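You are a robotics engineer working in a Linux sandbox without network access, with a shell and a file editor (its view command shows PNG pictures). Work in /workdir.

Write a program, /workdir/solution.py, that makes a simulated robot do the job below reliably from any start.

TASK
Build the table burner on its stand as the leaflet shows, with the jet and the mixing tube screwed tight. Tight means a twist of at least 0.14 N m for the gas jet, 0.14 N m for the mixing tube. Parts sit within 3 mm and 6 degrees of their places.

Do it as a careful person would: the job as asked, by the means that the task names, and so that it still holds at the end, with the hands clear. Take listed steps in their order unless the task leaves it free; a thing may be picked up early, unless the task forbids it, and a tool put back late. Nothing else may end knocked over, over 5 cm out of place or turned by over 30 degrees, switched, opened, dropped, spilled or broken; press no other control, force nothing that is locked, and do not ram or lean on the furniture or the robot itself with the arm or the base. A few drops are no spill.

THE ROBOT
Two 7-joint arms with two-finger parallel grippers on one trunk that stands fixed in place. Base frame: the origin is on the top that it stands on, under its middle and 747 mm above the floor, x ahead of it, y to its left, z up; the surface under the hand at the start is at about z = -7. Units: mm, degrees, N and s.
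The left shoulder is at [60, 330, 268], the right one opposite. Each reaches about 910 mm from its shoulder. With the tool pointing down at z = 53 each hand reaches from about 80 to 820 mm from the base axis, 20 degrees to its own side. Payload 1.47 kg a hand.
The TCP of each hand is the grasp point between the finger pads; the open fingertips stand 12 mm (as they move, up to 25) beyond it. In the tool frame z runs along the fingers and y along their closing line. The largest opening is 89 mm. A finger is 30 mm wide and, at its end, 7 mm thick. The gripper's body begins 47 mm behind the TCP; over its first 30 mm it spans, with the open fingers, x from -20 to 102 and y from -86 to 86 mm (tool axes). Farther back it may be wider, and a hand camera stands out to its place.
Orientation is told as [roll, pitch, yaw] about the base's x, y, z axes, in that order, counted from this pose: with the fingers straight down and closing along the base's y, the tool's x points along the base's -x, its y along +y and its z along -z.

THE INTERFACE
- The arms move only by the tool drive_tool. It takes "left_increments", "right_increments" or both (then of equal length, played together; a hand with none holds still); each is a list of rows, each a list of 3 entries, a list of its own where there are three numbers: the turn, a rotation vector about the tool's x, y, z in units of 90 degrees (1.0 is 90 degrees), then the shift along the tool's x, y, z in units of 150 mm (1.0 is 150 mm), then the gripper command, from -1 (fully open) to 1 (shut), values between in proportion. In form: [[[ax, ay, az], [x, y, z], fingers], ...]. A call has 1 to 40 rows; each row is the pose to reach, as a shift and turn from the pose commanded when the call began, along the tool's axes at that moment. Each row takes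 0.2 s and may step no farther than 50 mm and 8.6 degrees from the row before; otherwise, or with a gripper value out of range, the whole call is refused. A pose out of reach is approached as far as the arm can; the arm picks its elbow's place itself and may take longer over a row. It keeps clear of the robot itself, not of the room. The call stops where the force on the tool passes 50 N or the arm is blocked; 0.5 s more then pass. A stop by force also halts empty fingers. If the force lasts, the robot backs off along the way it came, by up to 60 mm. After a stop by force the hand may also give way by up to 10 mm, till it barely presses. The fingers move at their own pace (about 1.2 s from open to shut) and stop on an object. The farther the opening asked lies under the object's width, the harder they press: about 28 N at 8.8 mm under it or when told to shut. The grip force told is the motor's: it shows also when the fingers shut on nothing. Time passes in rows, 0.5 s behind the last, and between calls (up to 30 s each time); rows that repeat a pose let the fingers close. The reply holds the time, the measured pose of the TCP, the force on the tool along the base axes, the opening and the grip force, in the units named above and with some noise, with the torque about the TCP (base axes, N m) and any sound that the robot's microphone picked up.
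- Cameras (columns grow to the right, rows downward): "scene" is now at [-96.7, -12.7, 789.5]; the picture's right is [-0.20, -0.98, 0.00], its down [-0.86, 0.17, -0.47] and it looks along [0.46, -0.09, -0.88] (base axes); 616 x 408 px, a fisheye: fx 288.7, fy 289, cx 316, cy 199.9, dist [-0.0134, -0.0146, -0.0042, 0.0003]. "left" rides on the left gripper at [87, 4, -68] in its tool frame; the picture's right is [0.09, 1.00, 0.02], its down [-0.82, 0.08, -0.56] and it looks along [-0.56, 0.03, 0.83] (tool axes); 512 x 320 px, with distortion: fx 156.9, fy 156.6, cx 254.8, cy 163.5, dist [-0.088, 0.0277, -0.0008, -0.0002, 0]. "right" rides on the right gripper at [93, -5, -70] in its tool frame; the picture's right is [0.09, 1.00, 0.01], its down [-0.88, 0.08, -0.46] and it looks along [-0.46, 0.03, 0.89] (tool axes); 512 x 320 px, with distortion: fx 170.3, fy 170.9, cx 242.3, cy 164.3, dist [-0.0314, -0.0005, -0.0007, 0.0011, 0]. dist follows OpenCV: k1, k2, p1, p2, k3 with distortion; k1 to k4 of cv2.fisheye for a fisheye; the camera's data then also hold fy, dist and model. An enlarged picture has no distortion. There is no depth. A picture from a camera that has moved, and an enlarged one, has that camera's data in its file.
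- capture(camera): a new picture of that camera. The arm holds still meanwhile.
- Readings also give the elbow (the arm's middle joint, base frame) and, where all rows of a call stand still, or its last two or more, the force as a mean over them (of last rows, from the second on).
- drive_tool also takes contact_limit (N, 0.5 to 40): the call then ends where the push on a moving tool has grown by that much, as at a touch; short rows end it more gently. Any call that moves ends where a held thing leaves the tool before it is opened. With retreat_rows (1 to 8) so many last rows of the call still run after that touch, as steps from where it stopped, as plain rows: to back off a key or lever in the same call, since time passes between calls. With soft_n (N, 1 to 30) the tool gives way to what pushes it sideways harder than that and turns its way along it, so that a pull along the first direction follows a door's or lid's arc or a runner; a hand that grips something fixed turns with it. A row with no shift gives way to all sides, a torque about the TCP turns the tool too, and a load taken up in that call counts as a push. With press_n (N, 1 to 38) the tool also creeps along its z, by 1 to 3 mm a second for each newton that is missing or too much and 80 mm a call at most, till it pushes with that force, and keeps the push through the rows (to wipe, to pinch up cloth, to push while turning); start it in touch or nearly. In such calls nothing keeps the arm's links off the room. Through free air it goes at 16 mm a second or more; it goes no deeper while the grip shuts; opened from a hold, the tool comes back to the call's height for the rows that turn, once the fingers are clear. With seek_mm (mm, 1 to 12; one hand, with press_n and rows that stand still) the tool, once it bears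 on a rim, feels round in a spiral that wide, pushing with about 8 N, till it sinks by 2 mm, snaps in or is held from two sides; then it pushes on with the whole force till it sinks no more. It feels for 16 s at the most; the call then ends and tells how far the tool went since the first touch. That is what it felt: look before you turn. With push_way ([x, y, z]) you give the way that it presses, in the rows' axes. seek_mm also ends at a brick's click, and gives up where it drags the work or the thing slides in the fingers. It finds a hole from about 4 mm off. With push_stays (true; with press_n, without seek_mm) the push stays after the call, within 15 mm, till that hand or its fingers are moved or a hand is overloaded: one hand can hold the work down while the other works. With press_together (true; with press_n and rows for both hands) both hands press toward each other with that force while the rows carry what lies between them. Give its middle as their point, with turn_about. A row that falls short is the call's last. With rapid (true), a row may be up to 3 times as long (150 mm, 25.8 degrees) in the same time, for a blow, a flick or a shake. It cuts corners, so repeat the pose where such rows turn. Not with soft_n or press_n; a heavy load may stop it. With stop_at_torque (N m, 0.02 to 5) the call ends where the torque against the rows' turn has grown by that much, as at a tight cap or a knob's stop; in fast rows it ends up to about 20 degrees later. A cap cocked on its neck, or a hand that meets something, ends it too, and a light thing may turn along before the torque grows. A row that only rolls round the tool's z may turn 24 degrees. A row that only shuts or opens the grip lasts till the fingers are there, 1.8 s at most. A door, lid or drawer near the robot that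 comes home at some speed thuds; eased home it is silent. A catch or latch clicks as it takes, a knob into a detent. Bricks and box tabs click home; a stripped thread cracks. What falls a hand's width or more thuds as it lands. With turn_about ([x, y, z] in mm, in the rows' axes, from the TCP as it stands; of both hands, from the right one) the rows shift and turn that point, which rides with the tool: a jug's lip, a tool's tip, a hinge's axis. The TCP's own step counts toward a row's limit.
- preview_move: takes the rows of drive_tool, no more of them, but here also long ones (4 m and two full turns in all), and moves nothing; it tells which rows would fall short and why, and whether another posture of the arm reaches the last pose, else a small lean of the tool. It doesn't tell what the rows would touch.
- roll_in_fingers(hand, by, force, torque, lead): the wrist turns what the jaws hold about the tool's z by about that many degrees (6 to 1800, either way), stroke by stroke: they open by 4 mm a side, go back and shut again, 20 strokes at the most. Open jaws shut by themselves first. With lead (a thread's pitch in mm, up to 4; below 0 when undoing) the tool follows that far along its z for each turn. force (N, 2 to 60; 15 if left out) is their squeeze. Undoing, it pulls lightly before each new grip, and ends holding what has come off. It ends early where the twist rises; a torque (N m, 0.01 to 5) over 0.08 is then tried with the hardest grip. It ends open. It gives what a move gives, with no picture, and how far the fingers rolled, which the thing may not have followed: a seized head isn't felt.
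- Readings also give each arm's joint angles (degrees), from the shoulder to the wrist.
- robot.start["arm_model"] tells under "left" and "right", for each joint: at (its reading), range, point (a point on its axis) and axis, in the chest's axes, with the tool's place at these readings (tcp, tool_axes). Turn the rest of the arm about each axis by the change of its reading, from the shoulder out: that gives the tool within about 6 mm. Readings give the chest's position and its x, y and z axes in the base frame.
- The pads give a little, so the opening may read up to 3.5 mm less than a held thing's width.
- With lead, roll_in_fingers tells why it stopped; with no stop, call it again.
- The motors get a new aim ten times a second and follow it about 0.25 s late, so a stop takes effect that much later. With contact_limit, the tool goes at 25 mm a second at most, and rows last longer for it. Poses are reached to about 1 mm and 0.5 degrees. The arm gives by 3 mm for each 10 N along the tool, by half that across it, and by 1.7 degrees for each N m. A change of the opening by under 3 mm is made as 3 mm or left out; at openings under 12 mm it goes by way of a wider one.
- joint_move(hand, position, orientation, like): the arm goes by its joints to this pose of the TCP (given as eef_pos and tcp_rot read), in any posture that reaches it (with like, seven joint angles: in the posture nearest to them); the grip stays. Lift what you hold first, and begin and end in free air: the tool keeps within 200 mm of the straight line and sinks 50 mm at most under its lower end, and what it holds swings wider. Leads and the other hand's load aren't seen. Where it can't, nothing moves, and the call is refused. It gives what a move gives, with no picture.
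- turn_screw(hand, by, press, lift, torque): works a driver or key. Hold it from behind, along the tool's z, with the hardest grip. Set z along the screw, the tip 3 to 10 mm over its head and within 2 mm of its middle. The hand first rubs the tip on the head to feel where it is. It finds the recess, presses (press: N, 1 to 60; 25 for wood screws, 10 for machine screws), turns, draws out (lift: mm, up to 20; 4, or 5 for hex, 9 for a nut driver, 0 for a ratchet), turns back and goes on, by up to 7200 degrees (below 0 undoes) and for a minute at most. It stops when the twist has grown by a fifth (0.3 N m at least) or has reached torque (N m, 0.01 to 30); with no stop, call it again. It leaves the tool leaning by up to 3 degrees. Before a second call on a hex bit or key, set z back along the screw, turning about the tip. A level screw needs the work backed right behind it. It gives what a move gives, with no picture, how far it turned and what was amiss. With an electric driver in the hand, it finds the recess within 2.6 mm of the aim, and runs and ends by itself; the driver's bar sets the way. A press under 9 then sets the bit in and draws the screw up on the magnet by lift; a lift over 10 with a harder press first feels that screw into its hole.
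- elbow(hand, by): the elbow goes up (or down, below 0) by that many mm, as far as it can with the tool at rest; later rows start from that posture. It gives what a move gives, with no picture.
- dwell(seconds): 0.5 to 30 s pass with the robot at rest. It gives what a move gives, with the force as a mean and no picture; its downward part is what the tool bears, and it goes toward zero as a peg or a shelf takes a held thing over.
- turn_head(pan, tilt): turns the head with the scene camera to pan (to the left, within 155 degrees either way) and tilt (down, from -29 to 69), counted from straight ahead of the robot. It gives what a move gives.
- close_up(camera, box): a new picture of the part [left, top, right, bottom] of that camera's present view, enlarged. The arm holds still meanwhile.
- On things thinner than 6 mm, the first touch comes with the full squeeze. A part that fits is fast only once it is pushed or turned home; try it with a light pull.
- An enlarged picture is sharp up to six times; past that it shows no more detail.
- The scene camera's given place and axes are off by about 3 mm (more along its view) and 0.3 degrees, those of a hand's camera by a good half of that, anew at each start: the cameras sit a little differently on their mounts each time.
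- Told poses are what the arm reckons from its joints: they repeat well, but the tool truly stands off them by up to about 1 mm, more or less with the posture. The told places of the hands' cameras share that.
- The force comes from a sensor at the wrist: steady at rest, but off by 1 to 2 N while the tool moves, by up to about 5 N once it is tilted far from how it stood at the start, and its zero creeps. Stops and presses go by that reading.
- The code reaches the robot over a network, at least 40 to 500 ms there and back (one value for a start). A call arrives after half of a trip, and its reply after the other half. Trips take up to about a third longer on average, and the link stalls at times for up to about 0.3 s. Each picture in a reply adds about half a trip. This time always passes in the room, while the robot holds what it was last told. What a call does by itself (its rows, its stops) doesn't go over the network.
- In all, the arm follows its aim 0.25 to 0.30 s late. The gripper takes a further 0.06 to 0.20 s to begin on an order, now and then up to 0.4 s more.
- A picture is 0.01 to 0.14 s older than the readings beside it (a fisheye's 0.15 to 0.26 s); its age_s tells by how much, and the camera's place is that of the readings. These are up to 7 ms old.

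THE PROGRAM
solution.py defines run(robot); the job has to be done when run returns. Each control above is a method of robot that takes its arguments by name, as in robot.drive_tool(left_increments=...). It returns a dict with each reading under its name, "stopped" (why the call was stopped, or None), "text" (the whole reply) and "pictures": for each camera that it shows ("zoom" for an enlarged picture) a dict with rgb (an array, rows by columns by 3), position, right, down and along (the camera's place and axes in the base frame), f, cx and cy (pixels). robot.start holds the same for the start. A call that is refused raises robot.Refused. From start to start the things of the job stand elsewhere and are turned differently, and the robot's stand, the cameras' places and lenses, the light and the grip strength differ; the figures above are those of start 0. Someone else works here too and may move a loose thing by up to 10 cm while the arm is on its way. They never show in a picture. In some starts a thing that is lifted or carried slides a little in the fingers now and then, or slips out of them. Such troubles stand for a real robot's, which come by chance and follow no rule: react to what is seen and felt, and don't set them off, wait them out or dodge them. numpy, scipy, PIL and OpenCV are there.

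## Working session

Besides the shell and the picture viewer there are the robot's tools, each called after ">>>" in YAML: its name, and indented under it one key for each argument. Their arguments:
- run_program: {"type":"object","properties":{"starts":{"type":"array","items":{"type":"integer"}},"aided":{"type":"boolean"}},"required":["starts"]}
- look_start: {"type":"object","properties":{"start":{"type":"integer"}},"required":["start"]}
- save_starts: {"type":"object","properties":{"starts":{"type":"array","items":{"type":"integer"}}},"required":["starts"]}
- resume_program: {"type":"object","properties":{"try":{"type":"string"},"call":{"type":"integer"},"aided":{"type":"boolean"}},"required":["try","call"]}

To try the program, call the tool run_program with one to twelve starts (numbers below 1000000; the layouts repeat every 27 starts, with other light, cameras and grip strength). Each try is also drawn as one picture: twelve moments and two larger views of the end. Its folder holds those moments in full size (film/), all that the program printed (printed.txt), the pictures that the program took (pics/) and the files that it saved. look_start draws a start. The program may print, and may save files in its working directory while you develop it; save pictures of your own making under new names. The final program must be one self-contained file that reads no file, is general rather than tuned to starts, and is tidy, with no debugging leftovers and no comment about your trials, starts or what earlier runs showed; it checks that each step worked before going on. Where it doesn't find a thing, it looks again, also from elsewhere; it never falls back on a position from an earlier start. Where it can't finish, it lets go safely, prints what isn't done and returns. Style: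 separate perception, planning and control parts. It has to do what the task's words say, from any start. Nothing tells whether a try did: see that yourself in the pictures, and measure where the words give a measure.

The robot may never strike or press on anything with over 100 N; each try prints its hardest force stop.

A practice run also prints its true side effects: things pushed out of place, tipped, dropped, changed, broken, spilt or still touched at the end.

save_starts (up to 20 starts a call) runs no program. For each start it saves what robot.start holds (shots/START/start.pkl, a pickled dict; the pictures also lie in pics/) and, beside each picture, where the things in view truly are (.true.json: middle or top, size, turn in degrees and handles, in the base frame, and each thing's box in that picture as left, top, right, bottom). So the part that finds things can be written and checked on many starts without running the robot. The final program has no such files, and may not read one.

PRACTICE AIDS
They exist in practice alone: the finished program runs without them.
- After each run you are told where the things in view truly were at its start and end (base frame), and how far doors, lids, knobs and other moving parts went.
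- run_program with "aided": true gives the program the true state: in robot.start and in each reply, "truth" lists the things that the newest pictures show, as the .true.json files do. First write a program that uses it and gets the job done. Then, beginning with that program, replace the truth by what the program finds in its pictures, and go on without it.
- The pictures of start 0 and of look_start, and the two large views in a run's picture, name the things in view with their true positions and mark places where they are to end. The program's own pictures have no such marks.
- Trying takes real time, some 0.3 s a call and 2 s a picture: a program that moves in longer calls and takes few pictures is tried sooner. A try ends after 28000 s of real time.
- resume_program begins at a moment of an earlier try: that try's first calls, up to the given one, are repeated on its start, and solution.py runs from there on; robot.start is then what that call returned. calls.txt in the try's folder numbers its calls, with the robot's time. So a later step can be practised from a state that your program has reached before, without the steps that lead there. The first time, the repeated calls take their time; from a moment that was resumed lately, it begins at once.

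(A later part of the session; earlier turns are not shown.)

```bash
cd /workdir/dev/src; cat 10_head.py 20_catalog.py 60_job.py
```

```text
"""Builds the table burner on its stand.

The file has five parts: the catalog of what is known about the parts, perception (pictures to
poses), planning (poses to collision-free arm postures), control (postures to robot calls) and
the job, which ties them together. Lengths are in mm and angles in degrees.
"""
import collections
import contextlib
import functools
import itertools
import math
from dataclasses import dataclass, field, replace

import cv2
import numpy as np
from scipy.spatial.transform import Rotation

UP = np.array([0.0, 0.0, 1.0])
SIDES = ("left", "right")


class Setback(Exception):
    """A step did not work out; it may be tried again."""


class NoWay(Setback):
    """A move cannot be made, and nothing has moved."""


def unit(vectors):
    vectors = np.asarray(vectors, float)
    return vectors / np.maximum(np.linalg.norm(vectors, axis=-1, keepdims=True), 1e-12)


def direction(azimuth, tilt=90.0):
    """The unit vector that leans from the vertical by tilt toward an azimuth."""
    azimuth, tilt = math.radians(azimuth), math.radians(tilt)
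    return np.array([math.cos(azimuth) * math.sin(tilt), math.sin(azimuth) * math.sin(tilt), math.cos(tilt)])


def angle_between(first, second):
    return math.degrees(math.acos(np.clip(unit(first) @ unit(second), -1, 1)))


def turn_about(axis, angle):
    return Rotation.from_rotvec(unit(axis) * angle, degrees=True).as_matrix()


def grid_around(centre, reach, step):
    """Points of a level square grid."""
    ticks = step * np.arange(-round(reach / step), round(reach / step) + 1)
    x, y = np.meshgrid(ticks, ticks)
    return centre + np.c_[x.ravel(), y.ravel(), np.zeros(x.size)]


@dataclass(frozen=True, eq=False)
class Frame:
    """A rigid pose. A part's frame has its origin in the middle of the foot and z along the axis."""
    origin: np.ndarray
    axes: np.ndarray = field(default_factory=lambda: np.eye(3))

    @classmethod
    def along(cls, origin, axis, toward=(0.6, 0.5, 0.4)):
        """The frame with z along axis, and x as near to toward as that allows."""
        axis = unit(axis)
        across = unit(np.cross(axis, toward))
        return cls(np.asarray(origin, float), np.c_[np.cross(across, axis), across, axis])

    @property
    def axis(self):
        return self.axes[:, 2]

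    def __matmul__(self, other):
        return Frame(self.to_world(other.origin), self.axes @ other.axes)

    def inverse(self):
        return Frame(-self.origin @ self.axes, self.axes.T)

    def to_world(self, points):
        return self.origin + points @ self.axes.T

    def to_local(self, points):
        return (points - self.origin) @ self.axes

    def at(self, height):
        return self.origin + height * self.axis

    def shifted(self, shift):
        return Frame(self.origin + shift, self.axes)

    def distance_to(self, other):
        return float(np.linalg.norm(other.origin - self.origin))

    def turn_to(self, other):
        """The rotation vector, in this frame's axes, that leads to the other frame."""
        return Rotation.from_matrix(self.axes.T @ other.axes).as_rotvec(degrees=True)

    def angle_to(self, other):
        return float(np.linalg.norm(self.turn_to(other)))

    def facing(self, toward):
        """This frame, rolled about its z so that x points as nearly as it can that way."""
        return Frame.along(self.origin, self.axis, toward)


# ----------------------------------------------------------------------------------------------
# Catalog: the parts at their nominal size. The true size is measured and applied as a scale.
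# ----------------------------------------------------------------------------------------------

@dataclass(frozen=True, eq=False)
class Part:
    name: str
    tint: tuple             # log red/green, blue/green and brightness, against the table
    outline: tuple          # closed (radius, height) section of the solid of revolution
    tilts: tuple = ()       # tilts, other than upright, at which it can lie on the table or a board's edge
    bands: tuple = ()       # (radius, from height, to height) of the walls to hold; the first is for fitting
    holes: tuple = ()       # wall radius, height and radius of its four air holes
    host: "Part" = None     # the part whose top it has to meet first
    seat: float = 0.0       # height of its foot over the stand's foot, once it is home
    threaded: bool = False
    reversible: bool = False


BRASS, STEEL, COPPER, GLASS = (0.26, -0.6, -0.35), (0.01, 0.0, 0.27), (0.42, -0.3, -0.35), (-0.08, 0.0, -0.1)
CLAY, WHITE, WOOD, IRON = (0.1, -0.1, 0.38), (0.03, -0.01, 0.3), (0.28, -0.3, -0.25), (0.01, 0.06, -0.23)

STAND = Part("burner stand", IRON,
             ((0, 0), (60.5, 0), (62, 2), (62, 11), (59, 14), (50, 15), (48, 17), (22, 19), (14, 24), (14, 26),
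              (11, 28), (11, 40), (13, 41), (13, 44), (5, 44), (5, 51), (4, 52), (0, 52)))
JET = Part("gas jet", STEEL,
           ((5, 0), (12.2, 0), (13, 0.8), (13, 12.2), (12.2, 13), (6, 13), (6, 20), (5, 21), (0, 21), (0, 10),
            (5, 10)),
           tilts=(90, 135), bands=((13, 3.5, 12),), host=STAND, seat=44, threaded=True)
TUBE = Part("mixing tube", BRASS,
            ((6, 0), (14.2, 0), (15, 0.8), (15, 10.2), (14.2, 11), (11, 11), (11, 31), (8, 35), (8, 62.2),
             (7.2, 63), (6.3, 63)),
            tilts=(98, 80, 110), bands=((11, 14, 31), (8, 36, 62), (15, 1.5, 10)), holes=(11, 21, 3.5),
            host=JET, seat=57, threaded=True)
SHUTTER = Part("air shutter", COPPER,
               ((11.5, 0), (14.4, 0), (14.4, 15), (14.9, 15.5), (14.9, 19.4), (14.4, 20), (11.5, 20)),
               tilts=(90,), bands=((14.8, 10, 20), (14.5, 1, 14)), holes=(14.4, 9, 3), host=TUBE, seat=68)
GALLERY = Part("pierced gallery", BRASS,
               ((8.4, 0), (11.5, 0), (11.5, 13), (27.8, 15.5), (27.8, 31.5), (29, 34), (27, 34), (25.4, 31),
                (25.4, 18), (11.5, 18), (11.5, 36), (10, 36), (9, 34.8)),
               tilts=(86, 45, 180), bands=((28.9, 17, 34), (11.5, 1, 12)), host=TUBE, seat=105)
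HEAD = Part("clay burner head", CLAY,
            ((0, 0), (8, 0), (8.5, 0.7), (8.5, 10), (11, 10), (11, 24.7), (10, 26), (0, 26)),
            tilts=(90, 180), bands=((11, 12.5, 25), (8.5, 1, 10)), host=GALLERY, seat=131)
MANTLE = Part("tall mantle", WHITE,
              ((11.5, 0), (15, 0), (15, 13), (13.5, 13), (13, 24.5), (11, 35.5), (8.6, 45.6), (0, 52), (0, 47),
               (11.5, 13)),
              tilts=(100,), bands=((15, 2.5, 13),), host=HEAD, seat=148.5)
CHIMNEY = Part("glass chimney", GLASS, ((22.3, 0), (24.8, 0), (24.8, 110), (22.3, 110)),
               tilts=(90,), bands=((24.8, 70, 108),), host=GALLERY, seat=123, reversible=True)
PEG = Part("board peg", WOOD, ((0, 0), (7.5, 0), (7.5, 11), (0, 11)))
RING = Part("board ring", WOOD, ((10, 0), (17, 0), (17, 8), (10, 8)))

BUILD_ORDER = (JET, TUBE, SHUTTER, GALLERY, HEAD, MANTLE, CHIMNEY)
BOARD_SIDE, BOARD_HEIGHT = 200.0, 10.0
LEAFLET_DEPTH, LEAFLET_HEIGHT = 0.458, 0.633        # as shares of its width
THREAD_PITCH = 1.5


# ----------------------------------------------------------------------------------------------
# The job: where to look, and what to do in which order.
# ----------------------------------------------------------------------------------------------

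class Lookout:
    """Aims the cameras and keeps the bench up to date."""
    SEARCH_ORDER = (GALLERY, TUBE, RING, SHUTTER, MANTLE, HEAD, JET, PEG, CHIMNEY)
    HEAD_POSES = ((0, 62), (0, 55), (8, 68), (-8, 58))
    CALIBRATION_LOOKS = ((0, 0, 260), (90, -22, 180), (160, 22, 170), (200, -18, 190), (270, 10, 165))
    SWEEP_SPOTS = ((300, 0), (330, 260), (330, -260), (330, 500), (330, -500), (170, 150), (170, -150),
                   (150, 520), (150, -520), (500, 330), (500, -330))

    def __init__(self, robot, bench, motion):
        self.robot, self.bench, self.motion = robot, bench, motion
        self.scene_camera, self.scene_frame, self.first_view = Camera(robot, "scene"), None, None
        self.head_poses = itertools.cycle(self.HEAD_POSES)
        self.has_bearings = False

    def _overview(self):
        self.motion.park()
        return stitch([self.scene_camera.enlarge(self.scene_frame, np.array([330.0, y, 0]), 275)
                       for y in (360, 0, -360)])

    def get_bearings(self):
        """Finds the leaflet and the stand, and measures the parts' scale and the cameras' errors on the stand."""
        bench, (pan, tilt) = self.bench, next(self.head_poses)
        self.robot.turn_head(pan=pan, tilt=tilt)
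        self.scene_frame = camera_frame(self.robot.capture(camera="scene")["pictures"]["scene"])
        picture = self._overview()
        self.first_view = View(picture)
        survey = Survey(self.first_view, bench)
        bench.leaflet = survey.leaflet()
        if not bench.leaflet:
            raise Setback("the leaflet is not to be seen")
        sightings = {}
        for bench.scale in np.arange(0.92, 1.1, 0.025):
            sightings[bench.scale] = best_of(survey.sightings(STAND, (0,)))
        bench.scale = max(sightings, key=lambda scale: sightings[scale].score)
        bench.poses = {STAND: sightings[bench.scale].pose}
        self.survey(picture)

        seen = self.scene_frame.to_local(bench.middle(STAND))
        middle = self._calibrate_hands()
        stand = bench.solid(STAND).centred(middle, UP)
        bench.table, bench.poses = stand.origin[2], {STAND: stand}
        turn, _ = Rotation.align_vectors(self.scene_frame.to_local(middle), seen)
        self.scene_camera.correction = Frame(np.zeros(3), turn.as_matrix())
        self.survey(picture)
        self.has_bearings = True

    def _calibrate_hands(self):
        bench, looks = self.bench, []
        solid, middle = bench.solid(STAND), bench.middle(STAND)
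        for number, arm in enumerate(self.motion.arms.values()):
            for yaw, lean, distance in self.CALIBRATION_LOOKS:
                yaws = [(yaw + more) * (1 - 2 * number) for more in (0, -20, 20)]
                with contextlib.suppress(NoWay):
                    self._aim([arm], middle, yaws, [lean], distance)
                    view = arm.look(middle, solid.radius + 12)
                    sighting = locate(view, solid, bench.poses[STAND], (18, 15, 0), (20, 20, 0.3))
                    if sighting.score > solid.least_score:
                        sight = view.camera.to_local(solid.middle(sighting.pose)) / bench.scale
                        looks.append((number, view.camera, sight))
            if sum(look[0] == number for look in looks) < 3:
                raise Setback(f"the {arm.side} hand's camera has too few views of the stand")
        middle, scale, corrections, miss = calibrate(looks)
        if miss > 1.5:
            raise Setback("the views of the stand do not agree")
        bench.scale = scale
        for arm, correction in zip(self.motion.arms.values(), corrections):
            arm.camera.correction = correction
        return middle

    def _aim(self, arms, point, yaws, leans, distance):
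        """Brings the camera of one of the arms to bear on a point; returns that arm."""
        moves = [move for arm in arms for move in self.motion.planner.viewpoints(
            arm.side, [tool_for_look(arm.mount, point, yaw, lean, distance) for yaw in yaws for lean in leans])]
        return self.motion.enter(sorted(moves, key=lambda move: move.cost), "get a view")[0]

    def _aim_free_hand(self, point, distance):
        arms = [arm for arm in self.motion.arms.values() if not arm.grip]
        return self._aim(arms, point, range(0, 360, 30), (0,), distance)

    def survey(self, picture=None):
        """Finds everything on the table with the scene camera."""
        bench = self.bench
        survey = Survey(View(picture or self._overview(), self.scene_camera.correction), bench)
        bench.leaflet = survey.leaflet() or bench.leaflet
        bench.boards = max(survey.boards(), bench.boards, key=len)
        stand = survey.find(STAND)
        if stand.score < survey.LEAST:
            raise Setback("the stand is not to be seen")
        bench.move_stand(stand.pose.origin)
        known = [STAND, *filter(bench.is_placed, BUILD_ORDER), *bench.built]
        for part in known:
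            survey.account_for(part, bench.poses[part])
        known += [arm.grip.part for arm in self.motion.arms.values() if arm.grip]
        for part in sorted(self.SEARCH_ORDER, key=lambda part: part not in bench.poses):
            if part not in known:
                sighting = survey.find(part)
                if sighting.score > survey.LEAST:
                    bench.poses[part] = sighting.pose
                    survey.account_for(part, sighting.pose)

    def _suspects(self, part):
        """Poses that the part may have: as the scene camera suggests, then as the hands' cameras do."""
        bench = self.bench
        if part in bench.poses:
            yield bench.poses.pop(part)
        view = View(self._overview(), self.scene_camera.correction)
        changes = Survey(view, bench)
        changes.skip_unchanged(self.first_view)
        yield from changes.suspects(part, 3)
        yield from Survey(view, bench).suspects(part, 4)
        for x, y in self.SWEEP_SPOTS:
            spot = np.array([x, y, bench.table])
            with contextlib.suppress(NoWay):
                yield from Survey(self._aim_free_hand(spot, 400).look(spot, 150), bench).suspects(part, 2)

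    def search(self, part):
        """Finds a part that may lie anywhere and at any tilt, and makes sure of it from nearby."""
        tried = []
        for pose in self._suspects(part):
            middle = self.bench.solid(part).middle(pose)
            if self.bench.is_possible(part, pose) and all(np.linalg.norm(middle - other) > 15 for other in tried):
                tried.append(middle)
                with contextlib.suppress(NoWay):
                    if self.inspect(self._aim_free_hand(middle, 240), part, pose, 24, range(0, 181, 15)):
                        return
        raise Setback(f"the {part.name} is nowhere to be seen")

    def _screens(self, arm, part):
        """The things that may hide some of a part from the hand's camera."""
        bench = self.bench
        screens = [(bench.solid(other), bench.poses[other]) for other in bench.built if other is not part]
        if arm.grip and arm.grip.part is not part:
            screens.append((bench.solid(arm.grip.part), arm.tool @ arm.grip.in_hand))
        return screens

    def inspect(self, arm, part, guess, reach, tilts=()):
        """Measures a loose part near a guess, whichever way up it lies; tells whether it is there."""
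        bench = self.bench
        solid = bench.solid(part)
        view = arm.look(solid.middle(guess), solid.extent + reach)
        sighting = locate(view, solid, guess, (reach, 10, 0 if is_standing(guess) else 12), (10, 10, 4),
                          self._screens(arm, part))
        other = locate_any_way_up(view, solid, {0, *part.tilts, *tilts}, guess, reach)
        if 0.85 * other.score > sighting.score:
            sighting = other
        if sighting.score < 1.3 * solid.least_score or not bench.is_possible(part, sighting.pose):
            return False
        pose = orient_by_holes(view, solid, sighting.pose) if part.holes else sighting.pose
        if abs(pose.axis[2]) > math.cos(math.radians(2)):
            pose = solid.centred(solid.middle(pose), UP * np.sign(pose.axis[2]))
        bench.poses[part] = pose.facing(guess.axes[:, 0])
        return True

    def inspect_grip(self, arm):
        """Measures how the held part lies in the jaws."""
        part = arm.grip.part
        solid, guess = self.bench.solid(part), arm.tool @ arm.grip.in_hand
        view = arm.look(solid.middle(guess), solid.extent + 6)
        sighting = locate(view, solid, guess, (8, 5, 12), (3, 3, 3))
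        if not arm.holds() or sighting.score < solid.least_score:
            raise Setback(f"the {part.name} is not in the jaws as it was")
        pose = orient_by_holes(view, solid, sighting.pose) if part.holes else sighting.pose
        arm.grip = replace(arm.grip, in_hand=arm.tool.inverse() @ pose)

    def inspect_seat(self, arm, part):
        """Measures a part at its seat on the burner; tells whether it is there."""
        bench = self.bench
        solid, guess = bench.solid(part), Frame(bench.seat(part))
        view = arm.look(solid.middle(guess), solid.extent + 6)
        sighting = locate(view, solid, guess, (6, 5, 0), (3, 3, 2), self._screens(arm, part))
        if sighting.score < solid.least_score or not bench.is_possible(part, sighting.pose):
            return False
        bench.poses[part] = orient_by_holes(view, solid, sighting.pose) if part.holes else sighting.pose
        return True

    def inspect_mouth(self, arm):
        """Measures where the held part has to enter its host."""
        bench, part = self.bench, arm.grip.part
        solid, guess = bench.solid(part.host), Frame(bench.seat(part.host))
        view = arm.look(solid.middle(guess), solid.extent + 6)
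        sighting = locate(view, solid, guess, (6, 0, 0), (3, 0.3, 0.5), self._screens(arm, part.host))
        if sighting.score < solid.least_score or abs(sighting.pose.origin[2] - guess.origin[2]) > 3:
            raise Setback(f"the {part.host.name} is not in its place")
        return np.r_[sighting.pose.at(solid.length)[:2], bench.mouth(part)[2]]

    def review_burner(self):
        """Looks at the burner with a free hand, to learn where it stands and how far it is built."""
        bench = self.bench
        solid, guess = bench.solid(STAND), bench.poses[STAND]
        arm = self._aim_free_hand(np.r_[guess.origin[:2], bench.burner_top() - 30], 240)
        stand = locate(arm.look(bench.middle(STAND), solid.radius + 12), solid, guess, (12, 0, 0), (10, 0.1, 0.1),
                       self._screens(arm, STAND))
        if stand.score < solid.least_score:
            raise Setback("the stand is not where it was")
        bench.move_stand(stand.pose.origin)
        for part in reversed(BUILD_ORDER[:len(bench.built) + 1]):
            if self.inspect_seat(arm, part) and bench.is_placed(part):
                return
            if part in bench.built:
                bench.built.remove(part)
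                del bench.poses[part]


class Job:
    """Builds the parts in, one after the other, and starts a step anew after a setback."""
    SQUEEZE = 7.0           # how far under a part's width the jaws are asked to go
    TORQUE = 0.2            # N m
    PATIENCE = 8            # setbacks allowed for each step

    def __init__(self, robot):
        self.bench = Bench()
        self.motion = Motion(robot, self.bench)
        self.planner = self.motion.planner
        self.lookout = Lookout(robot, self.bench, self.motion)

    def reach_for(self, part):
        """Brings the open jaws round a loose part; returns the arm and the grip that it will have."""
        bench, solid = self.bench, self.bench.solid(part)
        for _ in range(4):
            arm, move = self.motion.enter(self.planner.grasps(part), f"get at the {part.name}")
            planned = bench.poses[part]
            if not self.lookout.inspect(arm, part, planned, 14):
                raise Setback(f"the {part.name} is not where it was seen")
            if planned.distance_to(bench.poses[part]) < 2.5 and planned.angle_to(bench.poses[part]) < 3:
                break
        else:
            raise Setback(f"the {part.name} does not keep still")
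        goal, planned = bench.poses[part] @ planned.inverse() @ move.goal, bench.poses[part]
        arm.asked_opening = move.grip.width + JAW_PLAY
        arm.glide(goal.shifted(-goal.axis * (move.entry.distance_to(move.goal) - 40)), 7)
        if not self.lookout.inspect(arm, part, planned, 6) or planned.distance_to(bench.poses[part]) > 4:
            raise Setback(f"the {part.name} has moved")
        goal = goal.shifted(bench.middle(part) - solid.middle(planned))
        arm.feel(goal, 4, 4)
        if arm.tool.distance_to(goal) > 3:
            raise Setback(f"something is in the way to the {part.name}")
        return arm, replace(move.grip, in_hand=arm.tool.inverse() @ goal @ move.grip.in_hand)

    def take(self, part):
        arm, grip = self.reach_for(part)
        arm.grip = grip
        arm.set_opening(grip.width - self.SQUEEZE)
        if not (arm.holds() and -3.5 < arm.opening - grip.width < 2):
            self.motion.release(arm)
            raise Setback(f"the jaws missed the {part.name}")
        del self.bench.poses[part]
        self.motion.withdraw(arm)
        return arm

    def put_down(self, arm):
        part, solid = arm.grip.part, self.bench.solid(arm.grip.part)
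        _, move = self.motion.enter(self.planner.set_downs(arm.side, arm.grip), f"put the {part.name} down")
        planned = move.goal @ arm.grip.in_hand
        with contextlib.suppress(Setback):
            self.lookout.inspect_grip(arm)
        goal = self._carrying(arm, planned.origin, planned.axis)
        arm.feel(goal.shifted(5 * UP), 4, 4)
        arm.feel(goal.shifted(-6 * UP), 3, 0.8)
        self.bench.poses[part] = solid.centred(solid.middle(arm.tool @ arm.grip.in_hand), planned.axis)
        self.motion.release(arm)

    @staticmethod
    def _carrying(arm, foot, axis):
        """The tool frame, nearest to the present one, that gives the held part this foot and axis."""
        now = arm.tool @ arm.grip.in_hand
        if angle_between(now.axis, axis) > 20:
            raise Setback(f"the {arm.grip.part.name} lies askew in the jaws")
        return Frame.along(foot, axis, now.axes[:, 0]) @ arm.grip.in_hand.inverse()

    def fit_in(self, arm):
        """Lowers the held part onto its seat, or onto the start of its thread, and lets go."""
        bench, part = self.bench, arm.grip.part
        purpose = f"bring the {part.name} over the stand"
        self.motion.enter(self.planner.fittings(arm.side, arm.grip), purpose)
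        if part.holes and part.host.holes:
            self.lookout.inspect_grip(arm)
            self.motion.enter(self.planner.fittings(arm.side, arm.grip, bench.poses[part.host].axes[:, 0]), purpose)
        self._line_up(arm, 12)
        if not any(self._lower(arm) for _ in range(3)):
            raise Setback(f"the {part.name} does not go in")
        bench.poses[part] = arm.tool @ arm.grip.in_hand
        self.motion.release(arm)
        if not (self.lookout.inspect_seat(arm, part) and bench.is_placed(part)):
            raise Setback(f"the {part.name} does not sit right")

    def _line_up(self, arm, gap):
        self.lookout.inspect_grip(arm)
        goal = self._carrying(arm, self.lookout.inspect_mouth(arm) + gap * UP, UP)
        arm.glide(goal, 8)
        return goal

    def _lower(self, arm):
        """Feels the held part down. Tells whether it got as deep as it should, and lifts it again if not."""
        part = arm.grip.part
        above = self._line_up(arm, 4)
        depth = self.bench.mouth(part)[2] - self.bench.seat(part)[2]
        home = above.shifted(-(depth + 4) * UP)
        for force in (3, 5):
            arm.feel(home.shifted(-4 * UP), force, 1)
            if not arm.holds():
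                raise Setback(f"the {part.name} has left the jaws")
            if arm.tool.origin[2] - home.origin[2] < (depth - 2 if part.threaded else 2.5):
                return True
        arm.glide(above.shifted(8 * UP), 8)
        return False

    def tighten(self, part):
        """Screws a part that stands on its thread until the twist rises, and sees that it is then home."""
        arm, move = self.motion.enter(self.planner.screw_holds(part), f"get at the {part.name}")
        arm.asked_opening = move.grip.width + JAW_PLAY
        arm.glide(move.entry.shifted(-40 * UP), 7)
        if not (self.lookout.inspect_seat(arm, part) and self.bench.is_placed(part)):
            raise Setback(f"the {part.name} is not on its thread")
        arm.feel(move.goal, 4, 4)
        if arm.tool.distance_to(move.goal) > 3:
            raise Setback(f"something is in the way to the {part.name}")
        tight = any(arm.screw(angle, self.TORQUE) for angle in (720, 540, 360))
        self.motion.withdraw(arm)
        seated = self.lookout.inspect_seat(arm, part) and self.bench.is_seated(part)
        if not (tight and seated):
            raise Setback(f"the {part.name} is not {'home' if tight else 'tight'}")

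    def build_in(self, part, in_doubt):
        bench = self.bench
        self.lookout.survey()
        if part.threaded:
            for other in self.planner.in_the_sweep(part):
                self.put_down(self.take(other))
        if not bench.is_placed(part):
            if in_doubt or part not in bench.poses:
                self.lookout.search(part)
            for _ in range(5):
                arm = self.take(part)
                if arm.grip.for_fitting:
                    break
                self.put_down(arm)
            else:
                raise Setback(f"the {part.name} will not stand")
            self.fit_in(arm)
        if part.threaded:
            self.tighten(part)
        bench.built.append(part)

    def come_clear(self):
        """Takes both hands out of the work, with whatever they still hold."""
        for arm in self.motion.arms.values():
            arm.settle(1)
            with contextlib.suppress(Setback):
                if arm.grip and not arm.holds():
                    self.motion.release(arm)
                elif arm.tool.origin[2] < self.bench.table + 280:
                    self.motion.withdraw(arm)

    def recover(self):
        """Learns how things stand after a setback, and frees the hands."""
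        self.come_clear()
        if self.lookout.has_bearings:
            self.lookout.survey()
            for arm in self.motion.arms.values():
                if arm.grip:
                    self.put_down(arm)
            self.lookout.review_burner()

    def finish(self):
        """Leaves both hands empty and clear, and tells how far the job got."""
        for arm in self.motion.arms.values():
            if arm.grip:
                with contextlib.suppress(Setback):
                    self.put_down(arm)
            if arm.grip:
                with contextlib.suppress(Setback):
                    arm.feel(arm.tool.shifted((self.bench.table - arm.tool.origin[2]) * UP), 4, 4)
                    self.motion.release(arm)
        for arm in self.motion.arms.values():
            with contextlib.suppress(Setback):
                self.motion.park(arm)
        left = [part.name for part in BUILD_ORDER if part not in self.bench.built]
        print(f"Not done: {', '.join(left)}." if left else "The burner is built.")

    def run(self):
        setbacks, shaken = collections.Counter(), False
        while len(self.bench.built) < len(BUILD_ORDER):
            try:
                if shaken:
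                    self.recover()
                if not self.lookout.has_bearings:
                    self.lookout.get_bearings()
                self.build_in(BUILD_ORDER[len(self.bench.built)], shaken)
                shaken = False
            except Setback as setback:
                print(f"Setback: {setback}.")
                shaken = True
                setbacks[len(self.bench.built)] += 1
                if setbacks[len(self.bench.built)] > self.PATIENCE:
                    self.come_clear()
                    break
        self.finish()


def run(robot):
    Job(robot).run()
```

```bash
cd /workdir/dev/src; cat 30_perception.py 35_survey.py
```

```text
# ----------------------------------------------------------------------------------------------
# Perception: the edges that a solid of revolution would show are matched with a picture's edges.
# ----------------------------------------------------------------------------------------------

class Solid:
    """A part at its true size."""

    def __init__(self, part, scale):
        self.corners, self.holes = scale * np.array(part.outline, float), scale * np.array(part.holes)
        self.sides = np.roll(self.corners, -1, 0) - self.corners
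        ways = unit(self.sides)
        self.sharp = (np.sum(ways * np.roll(ways, 1, 0), 1) < 0.94) & (self.corners[:, 0] > 0)
        self.radius, self.length = self.corners.max(0)
        self.extent = math.hypot(self.radius, self.length / 2)
        self.opaque = part.tint is not GLASS
        self.faint_edge, self.least_score = (0.025, 0.4) if self.opaque else (0.012, 0.33)

    def middle(self, pose):
        return pose.at(self.length / 2)

    def centred(self, middle, axis):
        return Frame.along(middle - axis * self.length / 2, axis)

    def reversed(self, pose):
        return Frame.along(pose.at(self.length), -pose.axis, pose.axes[:, 0])

    def depth_under_middle(self, axis):
        """How far the lowest point lies under the middle of the axis."""
        radii, heights = self.corners.T
        return float(np.max(radii * np.hypot(axis[0], axis[1]) - (heights - self.length / 2) * axis[2]))

    def distance(self, pose, points):
        """How far each point is from its surface; bores and hollows count as filled."""
        local = pose.to_local(points)
        radial, height = np.hypot(local[..., :1], local[..., 1:2]), local[..., 2:]
        outer = self.sides[:, 1] > 0.9
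        starts, ends = self.corners[outer], (self.corners + self.sides)[outer]
        sideways = radial - np.maximum(starts[:, 0], ends[:, 0])
        lengthwise = np.maximum(starts[:, 1] - height, height - ends[:, 1])
        outside = np.hypot(np.maximum(sideways, 0), np.maximum(lengthwise, 0))
        return np.min(outside + np.minimum(np.maximum(sideways, lengthwise), 0), axis=-1)

    def hides(self, pose, points, eye):
        """Which points it hides from the eye: their rays are cut with the cone of each side."""
        corners, sides, points = self.corners, self.sides, pose.to_local(points)
        rays = unit(pose.to_local(eye) - points)
        rise = np.where(abs(sides[:, 1]) < 1e-3, 1e-3, sides[:, 1])
        slope = sides[:, 0] / rise
        radius, growth = corners[:, 0] + slope * (points[:, 2:] - corners[:, 1]), slope * rays[:, 2:]
        a = np.sum(rays[:, :2] ** 2, 1, keepdims=True) - growth ** 2
        b = np.sum(points[:, :2] * rays[:, :2], 1, keepdims=True) - radius * growth
        c = np.sum(points[:, :2] ** 2, 1, keepdims=True) - radius ** 2
        square = b * b - a * c
        travel = (np.multiply.outer((-1, 1), np.sqrt(np.maximum(square, 0))) - b) / (a + 1e-15)
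        share = (points[:, 2:] + travel * rays[:, 2:] - corners[:, 1]) / rise
        return self.opaque & np.any((square >= 0) & (travel > 0.3) & (share >= 0) & (share <= 1), axis=(0, 2))

    def edges(self, pose, eye, step, screens=()):
        """Points on the rims and silhouettes that the eye sees past the screens, and the edges' directions."""
        facing = pose.facing(eye - pose.origin)
        eye_out, _, eye_up = facing.to_local(eye)
        rims = self.corners[self.sharp]
        rim, share = spread_evenly(np.clip(2 * np.pi * rims[:, 0] / step, 8, 160))
        round_angle = 2 * np.pi * share

        walls = (abs(self.sides[:, 1]) > 1.5) & (2 * self.corners[:, 0] + self.sides[:, 0] > 0)
        starts, sides = self.corners[walls], self.sides[walls]
        grazing = (starts[:, 0] + (eye_up - starts[:, 1]) * sides[:, 0] / sides[:, 1]) / max(eye_out, 1e-6)
        wall, share = spread_evenly(np.ceil(2 * np.hypot(*sides.T) / step) * (abs(grazing) < 1))
        on_wall, wall_angle = starts[wall] + share[:, None] * sides[wall], np.arccos(grazing[wall])

        section, angle = np.r_[rims[rim], on_wall, on_wall], np.r_[round_angle, wall_angle, -wall_angle]
        lengthwise = np.r_[np.zeros((len(rim), 2)), sides[wall], sides[wall]]
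        around = np.arange(len(angle)) < len(rim)
        cos, sin = np.cos(angle), np.sin(angle)
        points = facing.to_world(np.c_[section[:, 0] * cos, section[:, 0] * sin, section[:, 1]])
        ways = np.c_[lengthwise[:, 0] * cos - around * sin, lengthwise[:, 0] * sin + around * cos, lengthwise[:, 1]]
        ways = unit(ways) @ facing.axes.T

        foreshortening = np.linalg.norm(np.cross(ways, unit(points - eye)), axis=1)
        evenly = np.diff(np.floor(np.cumsum(foreshortening)), prepend=0) > 0
        points, ways = points[evenly], ways[evenly]
        seen = ~np.any([solid.hides(place, points, eye) for solid, place in ((self, pose), *screens)], axis=0)
        return points[seen], ways[seen]


def spread_evenly(counts):
    """For so many samples on each item: the item's index and the share along it, for every sample."""
    counts = counts.astype(int)
    items = np.repeat(np.arange(len(counts)), counts)
    return items, (np.arange(len(items)) - (np.cumsum(counts) - counts)[items] + 0.5) / counts[items]


class View:
    """An undistorted picture, its camera's pose and its field of oriented edges."""
    BINS = 12               # edge directions told apart in a scan

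    def __init__(self, picture, correction=Frame(np.zeros(3))):
        self.rgb = picture["rgb"]
        self.camera = camera_frame(picture) @ correction
        self.eye = self.camera.origin
        self.focal, self.centre = picture["f"], np.array([picture["cx"], picture["cy"]])
        self.size = np.array(self.rgb.shape[1::-1])
        smooth = cv2.GaussianBlur(self.rgb.astype(np.float32), (0, 0), 0.8)
        level = 32 * (cv2.GaussianBlur(smooth, (0, 0), 6) + 40)
        dx, dy = cv2.Scharr(smooth, -1, 1, 0) / level, cv2.Scharr(smooth, -1, 0, 1) / level
        doubled = np.dstack([(dx * dx - dy * dy).mean(2), 2 * (dx * dy).mean(2)])
        contrast = np.sqrt(np.linalg.norm(doubled, axis=2)) + 1e-6
        self.field = doubled / contrast[..., None]
        self.ridges = contrast * (contrast > 0.8 * cv2.dilate(contrast, np.ones((3, 3))))
        self._attention, self._widened = 1.0, {}

    def project(self, points):
        local = self.camera.to_local(points)
        return self.centre + self.focal * local[..., :2] / np.maximum(local[..., 2:], 1)

    def cast(self, pixels, height):
        """Where the rays through pixels meet a level plane."""
        rays = np.c_[(pixels - self.centre) / self.focal, np.ones(len(pixels))] @ self.camera.axes.T
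        return self.eye + rays * (height - self.eye[2]) / rays[:, 2:]

    def shows(self, points):
        pixels = self.project(points)
        return np.all((pixels > 2) & (pixels < self.size - 3), axis=-1)

    def index(self, points, shifts=None):
        """The rows and columns of the points' pixels; with shifts, one line of them for each shift."""
        local = np.float32(self.camera.to_local(points).T)
        if shifts is not None:
            local = local[:, None] + np.float32(shifts @ self.camera.axes).T[..., None]
        gain = np.float32(self.focal) / np.maximum(local[2], 1)
        return tuple(np.clip(local[k] * gain + np.float32(self.centre[k] + 0.5), 0, int(self.size[k]) - 1).astype(int)
                     for k in (1, 0))

    def pixel_size(self, point):
        return self.camera.to_local(point)[2] / self.focal

    def normals(self, points, ways):
        return unit((self.project(points + 0.01 * ways) - self.project(points))[:, ::-1] * (1, -1))

    def attend(self, weights):
        """Sets how much the edge at each pixel counts in scans."""
        self._attention, self._widened = weights, {}

    def widened_edges(self, radius, faint):
        """For each edge direction, the strength of the best such edge within radius pixels."""
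        if (radius, faint) not in self._widened:
            ways = unit(self.field).astype(np.float32)
            strength = self._attention * edge_strength(self.ridges, faint)
            kernel = cv2.getStructuringElement(cv2.MORPH_ELLIPSE, (2 * radius + 1,) * 2)
            layers = []
            for angle in 2 * np.pi * np.arange(self.BINS) / self.BINS:
                aligned = ways @ np.float32([np.cos(angle), np.sin(angle)])
                layer = cv2.dilate(strength * np.clip(4 * aligned - 2.7, 0, 1), kernel)
                layers.append(np.pad((255 * layer[1:-1, 1:-1]).astype(np.uint8), 1))
            self._widened[radius, faint] = np.stack(layers)
        return self._widened[radius, faint]

    def nearest_edges(self, pixels, normals, spread, faint):
        """The offset along each normal to the likeliest parallel edge, and a weight for that edge."""
        reach = math.ceil(2.5 * spread) + 1
        offsets = np.arange(-reach, reach + 0.1, 0.5)
        probes = (pixels[:, None] + offsets[:, None] * normals[:, None]).astype(np.float32)
        found = cv2.remap(self.field, probes, None, cv2.INTER_CUBIC)
        x, y = normals[:, :1], normals[:, 1:]
        aligned = found[..., 0] * (x * x - y * y) + found[..., 1] * 2 * x * y
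        before, here, after = aligned[:, :-2], aligned[:, 1:-1], aligned[:, 2:]
        peak = (here > before) & (here >= after) & (here > 0.7 * np.linalg.norm(found[:, 1:-1], axis=2))
        places = offsets[1:-1] + peak * 0.25 * (after - before) / np.maximum(2 * here - before - after, 1e-6)
        weights = peak * edge_strength(here, faint) * np.exp(-0.25 * (places / spread) ** 2)
        best = np.arange(len(pixels)), weights.argmax(1)
        return places[best], weights[best]

    def tints(self):
        """Log red/green, blue/green and brightness of each pixel, against the picture's prevailing colour."""
        logs = np.log(cv2.GaussianBlur(self.rgb.astype(np.float32), (0, 0), 1.5) + 4)
        red, green, blue = logs.transpose(2, 0, 1)
        tints = np.dstack([red - green, blue - green, green])
        covered = self.rgb.any(2)
        return (tints - np.median(tints[covered], axis=0)) * covered[..., None]


def edge_strength(contrast, faint):
    """Maps the relative change of brightness per pixel to 0..1; a faint edge counts half."""
    return contrast ** 2 / (contrast ** 2 + faint ** 2)


def direction_bins(normals):
    """Each edge's direction bin, and weights that keep one direction from ruling a score."""
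    bins = np.rint(np.arctan2(normals[:, 1], normals[:, 0]) / np.pi * View.BINS).astype(int) % View.BINS
    weights = 1 / (np.bincount(bins)[bins] + len(bins) / View.BINS)
    return bins, weights / weights.sum()


def camera_frame(picture):
    axes = np.c_[picture["right"], picture["down"], picture["along"]]
    return Frame(np.array(picture["position"], float), Rotation.from_matrix(axes).as_matrix())


def stitch(pictures):
    """Joins enlarged pictures that one camera took from one place."""
    focal = max(picture["f"] for picture in pictures)
    corners = np.array([(np.array(corner) - (picture["cx"], picture["cy"])) * focal / picture["f"]
                        for picture in pictures for corner in ((0, 0), picture["rgb"].shape[1::-1])])
    centre, size = -corners.min(0), tuple(int(extent) for extent in np.ptp(corners, axis=0))
    total = 0
    for picture in pictures:
        gain = focal / picture["f"]
        warp = np.c_[gain * np.eye(2), centre - gain * np.array([picture["cx"], picture["cy"]])]
        weight = np.outer(*(np.bartlett(count + 2)[1:-1] for count in picture["rgb"].shape[:2]))[..., None]
        layers = np.dstack([picture["rgb"] * weight, weight]).astype(np.float32)
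        total = total + cv2.warpAffine(layers, warp, size, flags=cv2.INTER_CUBIC)
    rgb = np.clip(total[..., :3] / np.maximum(total[..., 3:], 1e-9), 0, 255)
    return dict(pictures[0], rgb=rgb, f=focal, cx=centre[0], cy=centre[1])


@dataclass
class Sighting:
    pose: Frame
    score: float            # mean strength of the picture's edges along the expected ones, 0 to 1


def fit(view, solid, pose, slack, screens=()):
    """Moves pose until the solid's edges lie on the picture's.

    slack is how far the pose may plausibly be off: sideways, in height and in tilt.
    """
    stiffness = np.array([slack[0], slack[0], slack[1]] + [math.radians(slack[2])] * 3) ** -2.0
    start, change, score = pose, np.zeros(6), 0.0
    for spread in (1.5, 1.5, 1.0, 1.0, 0.7, 0.7, 0.5, 0.5, 0.4, 0.3):
        middle = solid.middle(pose)
        points, ways = solid.edges(pose, view.eye, 1.5, screens)
        shown = view.shows(points)
        if shown.sum() < max(20, len(shown) / 2):
            return Sighting(pose, 0.0)
        points, normals = points[shown], view.normals(points, ways)[shown]
        reach = max(spread / view.pixel_size(middle), 0.6)
        offsets, weights = view.nearest_edges(view.project(points), normals, reach, solid.faint_edge)
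        local = view.camera.to_local(points)
        across = np.c_[normals, -np.sum(normals * local[:, :2], 1) / local[:, 2]] @ view.camera.axes.T
        rows = np.c_[across, np.cross(points - middle, across)] * (weights / spread)[:, None]
        misses = offsets * local[:, 2] / view.focal * weights / spread
        change += np.linalg.solve(rows.T @ rows + np.diag(stiffness), rows.T @ misses - stiffness * change)
        pose = solid.centred(solid.middle(start) + change[:3], Rotation.from_rotvec(change[3:]).apply(start.axis))
        score = float(weights @ direction_bins(normals)[1])
    return Sighting(pose, score)


def scan(view, solid, axis, middles, step, screens=()):
    """The best two of many neighbouring places, step apart, by a rough edge score."""
    centre = middles.mean(0)
    points, ways = solid.edges(solid.centred(centre, axis), view.eye, solid.radius / 4, screens)
    bins, weights = direction_bins(view.normals(points, ways))
    layers = view.widened_edges(max(1, round(0.4 * step / view.pixel_size(centre))), solid.faint_edge)
    scores = layers[(bins, *view.index(points, middles - centre))] @ np.float32(weights / 255)
    return [(float(scores[k]), middles[k], axis) for k in np.argsort(-scores)[:2]]


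def shortlist(solid, scanned, count):
    return [solid.centred(middle, axis) for _, middle, axis in sorted(scanned, key=lambda hit: -hit[0])[:count]]


def is_standing(pose):
    return abs(pose.axis[2]) > math.cos(math.radians(6))


def resting_axes(solid, tilts):
    """The directions in which a solid's axis may point at these tilts, close enough together for a scan."""
    turns = round(solid.length * 0.5) + 18
    return [direction(360 * k / turns, tilt) for tilt in tilts for k in range(turns if tilt % 180 else 1)]


def best_of(sightings):
    return max(sightings, key=lambda sighting: sighting.score)


def locate(view, solid, guess, reach, slack, screens=()):
    """Finds the solid near a guess. reach is how far to search: across the view, along it and in tilt."""
    step = 2.0
    sight = Frame.along(solid.middle(guess), solid.middle(guess) - view.eye)
    layers = [sight.to_world(grid_around(depth * UP, reach[0], step))
              for depth in np.linspace(-reach[1], reach[1], 2 * round(reach[1] / 5) + 1)]
    axes = [unit(guess.axes @ (np.radians(lean) + UP)) for lean in grid_around(np.zeros(3), reach[2], 6)]
    scanned = [hit for layer in layers for axis in axes for hit in scan(view, solid, axis, layer, step, screens)]
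    best = best_of(fit(view, solid, pose, slack, screens) for pose in (guess, *shortlist(solid, scanned, 5)))
    return Sighting(best.pose.facing(guess.axes[:, 0]), best.score)


def locate_any_way_up(view, solid, tilts, guess, reach):
    """Finds the solid, at whichever of the tilts, on the level on which the guess rests."""
    step = 2.0
    floor = grid_around(solid.middle(guess) - UP * solid.depth_under_middle(guess.axis), reach, step)
    poses = []
    for tilt in tilts:
        scanned = [hit for axis in resting_axes(solid, (tilt,))
                   for hit in scan(view, solid, axis, floor + UP * solid.depth_under_middle(axis), step)[:1]]
        poses += shortlist(solid, scanned, 4)
    return best_of(fit(view, solid, pose, (5, 3, 8)) for pose in poses)


def find_holes(view, solid, pose):
    """Rolls the pose about its axis so that its x points at one of the four air holes."""
    wall, height, size = solid.holes
    facing = pose.facing(view.eye - pose.origin)
    bearings, around = np.meshgrid(np.radians(range(-60, 60)), np.radians(range(0, 360, 15)), indexing="ij")
    angle = bearings + np.arcsin(size * np.cos(around) / wall)
    rims = facing.to_world(np.dstack([wall * np.cos(angle), wall * np.sin(angle), height + size * np.sin(around)]))
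    points, ways = rims.reshape(-1, 3), unit(np.roll(rims, -1, 1) - np.roll(rims, 1, 1)).reshape(-1, 3)
    spread = max(0.25 / view.pixel_size(pose.at(height)), 0.6)
    _, weights = view.nearest_edges(view.project(points), view.normals(points, ways), spread, solid.faint_edge)
    scores = weights.reshape(bearings.shape).mean(1)
    bearing = math.degrees(bearings[scores.argmax(), 0])
    return Sighting(pose.facing(facing.axes @ direction(bearing)), float(scores.max()))


def orient_by_holes(view, solid, pose):
    """The pose with its x at an air hole, and end for end if the holes clearly say so."""
    as_is, other_way = find_holes(view, solid, pose), find_holes(view, solid, solid.reversed(pose))
    return best_of([Sighting(pose, 0.35), as_is, Sighting(other_way.pose, 0.7 * other_way.score)]).pose


def calibrate(looks):
    """Solves for the hand cameras' mounting errors from several looks at one thing.

    A look is the camera's number, its told frame, and the thing's place in that frame as found with its nominal
    size. Returns the thing's place, its scale, the cameras' corrections and the worst miss.
    """
    leeway = np.r_[[1e3] * 3, 0.1, ([1.5] * 3 + [0.003] * 3) * len(SIDES)]
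    rows, values = [np.diag(1 / leeway)], [(np.arange(len(leeway)) == 3) / leeway]
    for number, camera, sight in looks:
        weight = np.diag([4.0, 4.0, 2.0]) @ Frame.along(sight, sight).axes.T
        mounting = np.kron(np.eye(len(SIDES))[number], np.c_[-np.eye(3), np.cross(np.eye(3), sight)])
        rows.append(weight @ np.c_[camera.axes.T, -sight, mounting])
        values.append(weight @ camera.axes.T @ camera.origin)
    solution = np.linalg.lstsq(np.concatenate(rows), np.concatenate(values), rcond=None)[0]
    miss = max(np.linalg.norm(row @ solution - value) / 4 for row, value in zip(rows[1:], values[1:]))
    errors = solution[4:].reshape(-1, 6)
    corrections = [Frame(error[:3], Rotation.from_rotvec(error[3:]).as_matrix()) for error in errors]
    return solution[:3], float(solution[3]), corrections, miss


def likeness(tints, part):
    """How well each tint suits the part's material, 0 to 1."""
    if part.tint is GLASS:
        return np.clip(-tints[..., 0] / 0.025, 0, 1)
    tint = np.float32(part.tint)
    leeway = np.float32([0.07, 0.08, 0.3]) + np.float32([0.15, 0.3, 0.5]) * np.hypot(*tint[:2])
    return np.exp(-0.5 * np.sum(((tints - tint) / leeway) ** 2, -1))


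@dataclass
class Slab:
    """A rectangular footprint on the table; x of its frame points away from the robot."""
    frame: Frame
    depth: float
    width: float

    def outside_by(self, points):
        local = self.frame.to_local(points)
        return np.maximum(abs(local[..., 0]) - self.depth / 2, abs(local[..., 1]) - self.width / 2)


class Bench:
    """What is known about the workplace."""

    def __init__(self):
        self.scale, self.table = 1.0, -5.0
        self.boards, self.leaflet = [], None
        self.poses, self.built = {}, []

    def solid(self, part):
        return Solid(part, self.scale)

    def middle(self, part):
        return self.solid(part).middle(self.poses[part])

    def others(self, *parts):
        """The solids and poses of all things but these."""
        return [(self.solid(other), pose) for other, pose in self.poses.items() if other not in parts]

    def seat(self, part):
        """Where the part's foot is once it is home."""
        return self.poses[STAND].at(part.seat * self.scale)

    def mouth(self, part):
        """The middle of its host's top, where the part's foot has to enter."""
        return self.seat(part.host) + self.solid(part.host).length * UP

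    def burner_top(self):
        return max(self.seat(part)[2] + self.solid(part).length for part in (STAND, *self.built))

    def move_stand(self, foot):
        shift = (foot - self.poses[STAND].origin) * (1, 1, 0)
        for part in (STAND, *self.built):
            self.poses[part] = self.poses[part].shifted(shift)

    def is_over_seat(self, part, height):
        """Whether the part stands straight on the burner's axis, no more than height over its seat."""
        pose = self.poses.get(part)
        if pose is None:
            return False
        x, y, z = pose.origin - self.seat(part)
        return math.hypot(x, y) < 3.3 and -4.5 < z < height and angle_between(pose.axis, UP) < 5.5

    def is_seated(self, part):
        return self.is_over_seat(part, 2.5)

    def is_placed(self, part):
        """Whether the part is seated, or stands on its thread."""
        return self.is_over_seat(part, self.mouth(part)[2] - self.seat(part)[2] - 1 if part.threaded else 4)

    def is_possible(self, part, pose):
        """Whether the part could rest there: sunk into nothing, and not afloat."""
        solid = self.solid(part)
        middle = solid.middle(pose)
        clearance = min(self.solid(other).distance(self.poses[other], middle) for other in (STAND, *self.built))
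        if clearance < 0:
            return pose.origin[2] > self.seat(part)[2] - 4.5
        height = middle[2] - solid.depth_under_middle(pose.axis) - self.table
        return height > -8 and (height < 32 or clearance < solid.extent)

    def ground(self, points):
        """The height of the table or board under each point."""
        on_board = np.zeros(points.shape[:-1], bool)
        for board in self.boards:
            on_board |= board.outside_by(points) < 0
        return self.table + on_board * BOARD_HEIGHT * self.scale


class Survey:
    """Finds things in a view of the whole table or a large part of it."""
    REGION = ((40, 680), (-660, 660))
    STEP, TILE, SHORTLIST = 2.5, 80.0, 18
    LEAST, SURE = 0.28, 0.42        # scores

    def __init__(self, view, bench):
        self.view, self.bench, self.tints = view, bench, view.tints()
        x, y = np.meshgrid(*(np.arange(low, high, self.STEP) for low, high in self.REGION))
        spots = np.c_[x.ravel(), y.ravel(), np.full(x.size, bench.table)]
        self.spots = spots[view.shows(spots)]
        self.pixel = view.pixel_size(self.spots.mean(0))
        self.unexplained = np.ones(view.ridges.shape, np.float32)

    def _patches(self, mask, height):
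        """The convex outlines, on a level plane, of the mask's large patches; largest first."""
        kernel = np.ones((round(14 / self.pixel) | 1,) * 2, np.uint8)
        mask = cv2.medianBlur(mask.astype(np.uint8), 5)
        mask = cv2.morphologyEx(cv2.morphologyEx(mask, cv2.MORPH_CLOSE, kernel), cv2.MORPH_OPEN, kernel)
        contours, _ = cv2.findContours(mask, cv2.RETR_EXTERNAL, cv2.CHAIN_APPROX_SIMPLE)
        return [self.view.cast(cv2.approxPolyDP(cv2.convexHull(contour), 6, True)[:, 0], height)
                for contour in sorted(contours, key=cv2.contourArea, reverse=True)
                if cv2.contourArea(contour) * self.pixel ** 2 > 100 ** 2]

    def boards(self):
        felt = (self.tints[..., 1] - self.tints[..., 0] > 0.15) & (self.tints[..., 2] < 0)
        side, found = BOARD_SIDE * self.bench.scale, []
        for outline in self._patches(felt, self.bench.table + BOARD_HEIGHT):
            centre, size, angle = cv2.minAreaRect(outline[:, :2].astype(np.float32))
            if 0.6 * side < min(size) and max(size) < 1.4 * side:
                found.append(Slab(Frame(np.r_[centre, self.bench.table], turn_about(UP, angle)), side, side))
        return found

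    def leaflet(self):
        """The leaflet's footprint, from the lower edge of its bright sheet at the back of the table."""
        back = self.spots[(self.spots[:, 0] > self.REGION[0][1] - 120) & (abs(self.spots[:, 1]) < 200)]
        paper = np.percentile(self.tints[self.view.index(back)][:, 2], 75)
        for outline in self._patches(self.tints[..., 2] > 0.7 * paper, self.bench.table):
            spans = np.roll(outline, -1, 0) - outline
            middles = outline + spans / 2
            for k in np.flatnonzero(middles[:, 0] < outline[:, 0].mean()):
                width = np.linalg.norm(spans[k])
                if 250 < width < 550 and abs(spans[k, 1]) > 0.9 * width and middles[k, 0] > 300:
                    away = unit(np.cross(spans[k], UP)) * np.sign(spans[k, 1])
                    front = Frame.along(middles[k], UP, away)
                    corners = front.to_local(outline)
                    ends = corners[corners[:, 0] < 25, 1]
                    width = np.ptp(ends)
                    centre = front.to_world(np.array([LEAFLET_DEPTH * width, ends.min() + ends.max(), 0]) / 2)
                    return Slab(Frame(centre, front.axes), LEAFLET_DEPTH * width, width)
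        return None

    def account_for(self, part, pose):
        """Takes a found thing's edges out of later searches."""
        points, _ = self.bench.solid(part).edges(pose, self.view.eye, 3.0)
        cv2.fillConvexPoly(self.unexplained, cv2.convexHull(np.int32(self.view.project(points) + 0.5)), 0)

    def skip_unchanged(self, earlier):
        """Takes all that looks as it did in an earlier view from the same place out of later searches."""
        changed = np.uint8(abs(self.tints - earlier.tints()).max(2) > 0.07)
        self.unexplained *= cv2.dilate(cv2.erode(changed, np.ones((3, 3))), np.ones((13, 13)))

    def _likely_spots(self, solid, suited, count):
        """The places round which the picture has the most edges on suited pixels."""
        window = (round(2.4 * solid.radius / self.pixel) | 1,) * 2
        evidence = cv2.blur(edge_strength(self.view.ridges, solid.faint_edge) * suited, window)
        spots = self.spots[self.bench.leaflet.outside_by(self.spots) > 0]
        spots[:, 2] = self.bench.ground(spots)
        strengths = evidence[self.view.index(spots + UP * min(solid.radius, solid.length / 2))]
        return spots[np.argsort(-strengths)[:np.clip(np.sum(strengths > 1e-4), 1, count)]]

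    def check(self, part, pose):
        """Fits the part from a pose, and scores it by its edges and its colour."""
        solid = self.bench.solid(part)
        sighting = fit(self.view, solid, pose, (5, 0.5, 0.1 if is_standing(pose) else 8))
        middle = solid.middle(sighting.pose)
        points, _ = solid.edges(sighting.pose, self.view.eye, 2.0)
        tint = np.median(self.tints[self.view.index(middle + 0.85 * (points - middle))], axis=0)
        return Sighting(sighting.pose, sighting.score * float(0.5 + 0.5 * likeness(tint, part)))

    def sightings(self, part, tilts):
        """The best matches for the part at any of the tilts."""
        solid = self.bench.solid(part)
        axes = resting_axes(solid, tilts)
        suited = np.float32(likeness(self.tints, part)) * self.unexplained
        self.view.attend(cv2.dilate(np.minimum(0.3 * self.unexplained + 1.5 * suited, 1), np.ones((3, 3))))
        spots = self._likely_spots(solid, suited, 4000 if solid.opaque and len(axes) > 1 else 20000)
        tiles = np.floor(spots[:, :2] / self.TILE) @ (1, 1000)
        scanned = []
        for tile in np.unique(tiles):
            hits = [hit for axis in axes for hit in
                    scan(self.view, solid, axis, spots[tiles == tile] + UP * solid.depth_under_middle(axis), self.STEP)]
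            scanned += sorted(hits, key=lambda hit: -hit[0])[:self.SHORTLIST // 3]
        return [self.check(part, pose) for pose in shortlist(solid, scanned, self.SHORTLIST)]

    def suspects(self, part, count):
        """Up to so many poses, well apart, at which the part may lie; the likeliest first."""
        for other, pose in self.bench.poses.items():
            if other is not STAND:
                self.account_for(other, pose)
        poses = []
        while len(poses) < count:
            sighting = best_of(self.sightings(part, (0,)) + self.sightings(part, part.tilts))
            if sighting.score < 0.8 * self.LEAST:
                break
            poses.append(sighting.pose)
            self.account_for(part, sighting.pose)
        return poses

    def find(self, part):
        """The likeliest sighting of the part. A thing that is still in its last place is not searched for."""
        known, found = self.bench.poses.get(part), []
        if known:
            again = self.check(part, known)
            if again.pose.distance_to(known) < 6:
                found.append(Sighting(known, again.score))
                if again.score > self.SURE:
                    return found[0]
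        found += self.sightings(part, (0,))
        if part.tilts and best_of(found).score < 0.6:
            found += [Sighting(lying.pose, 0.9 * lying.score) for lying in self.sightings(part, part.tilts)]
        return best_of(found)
```

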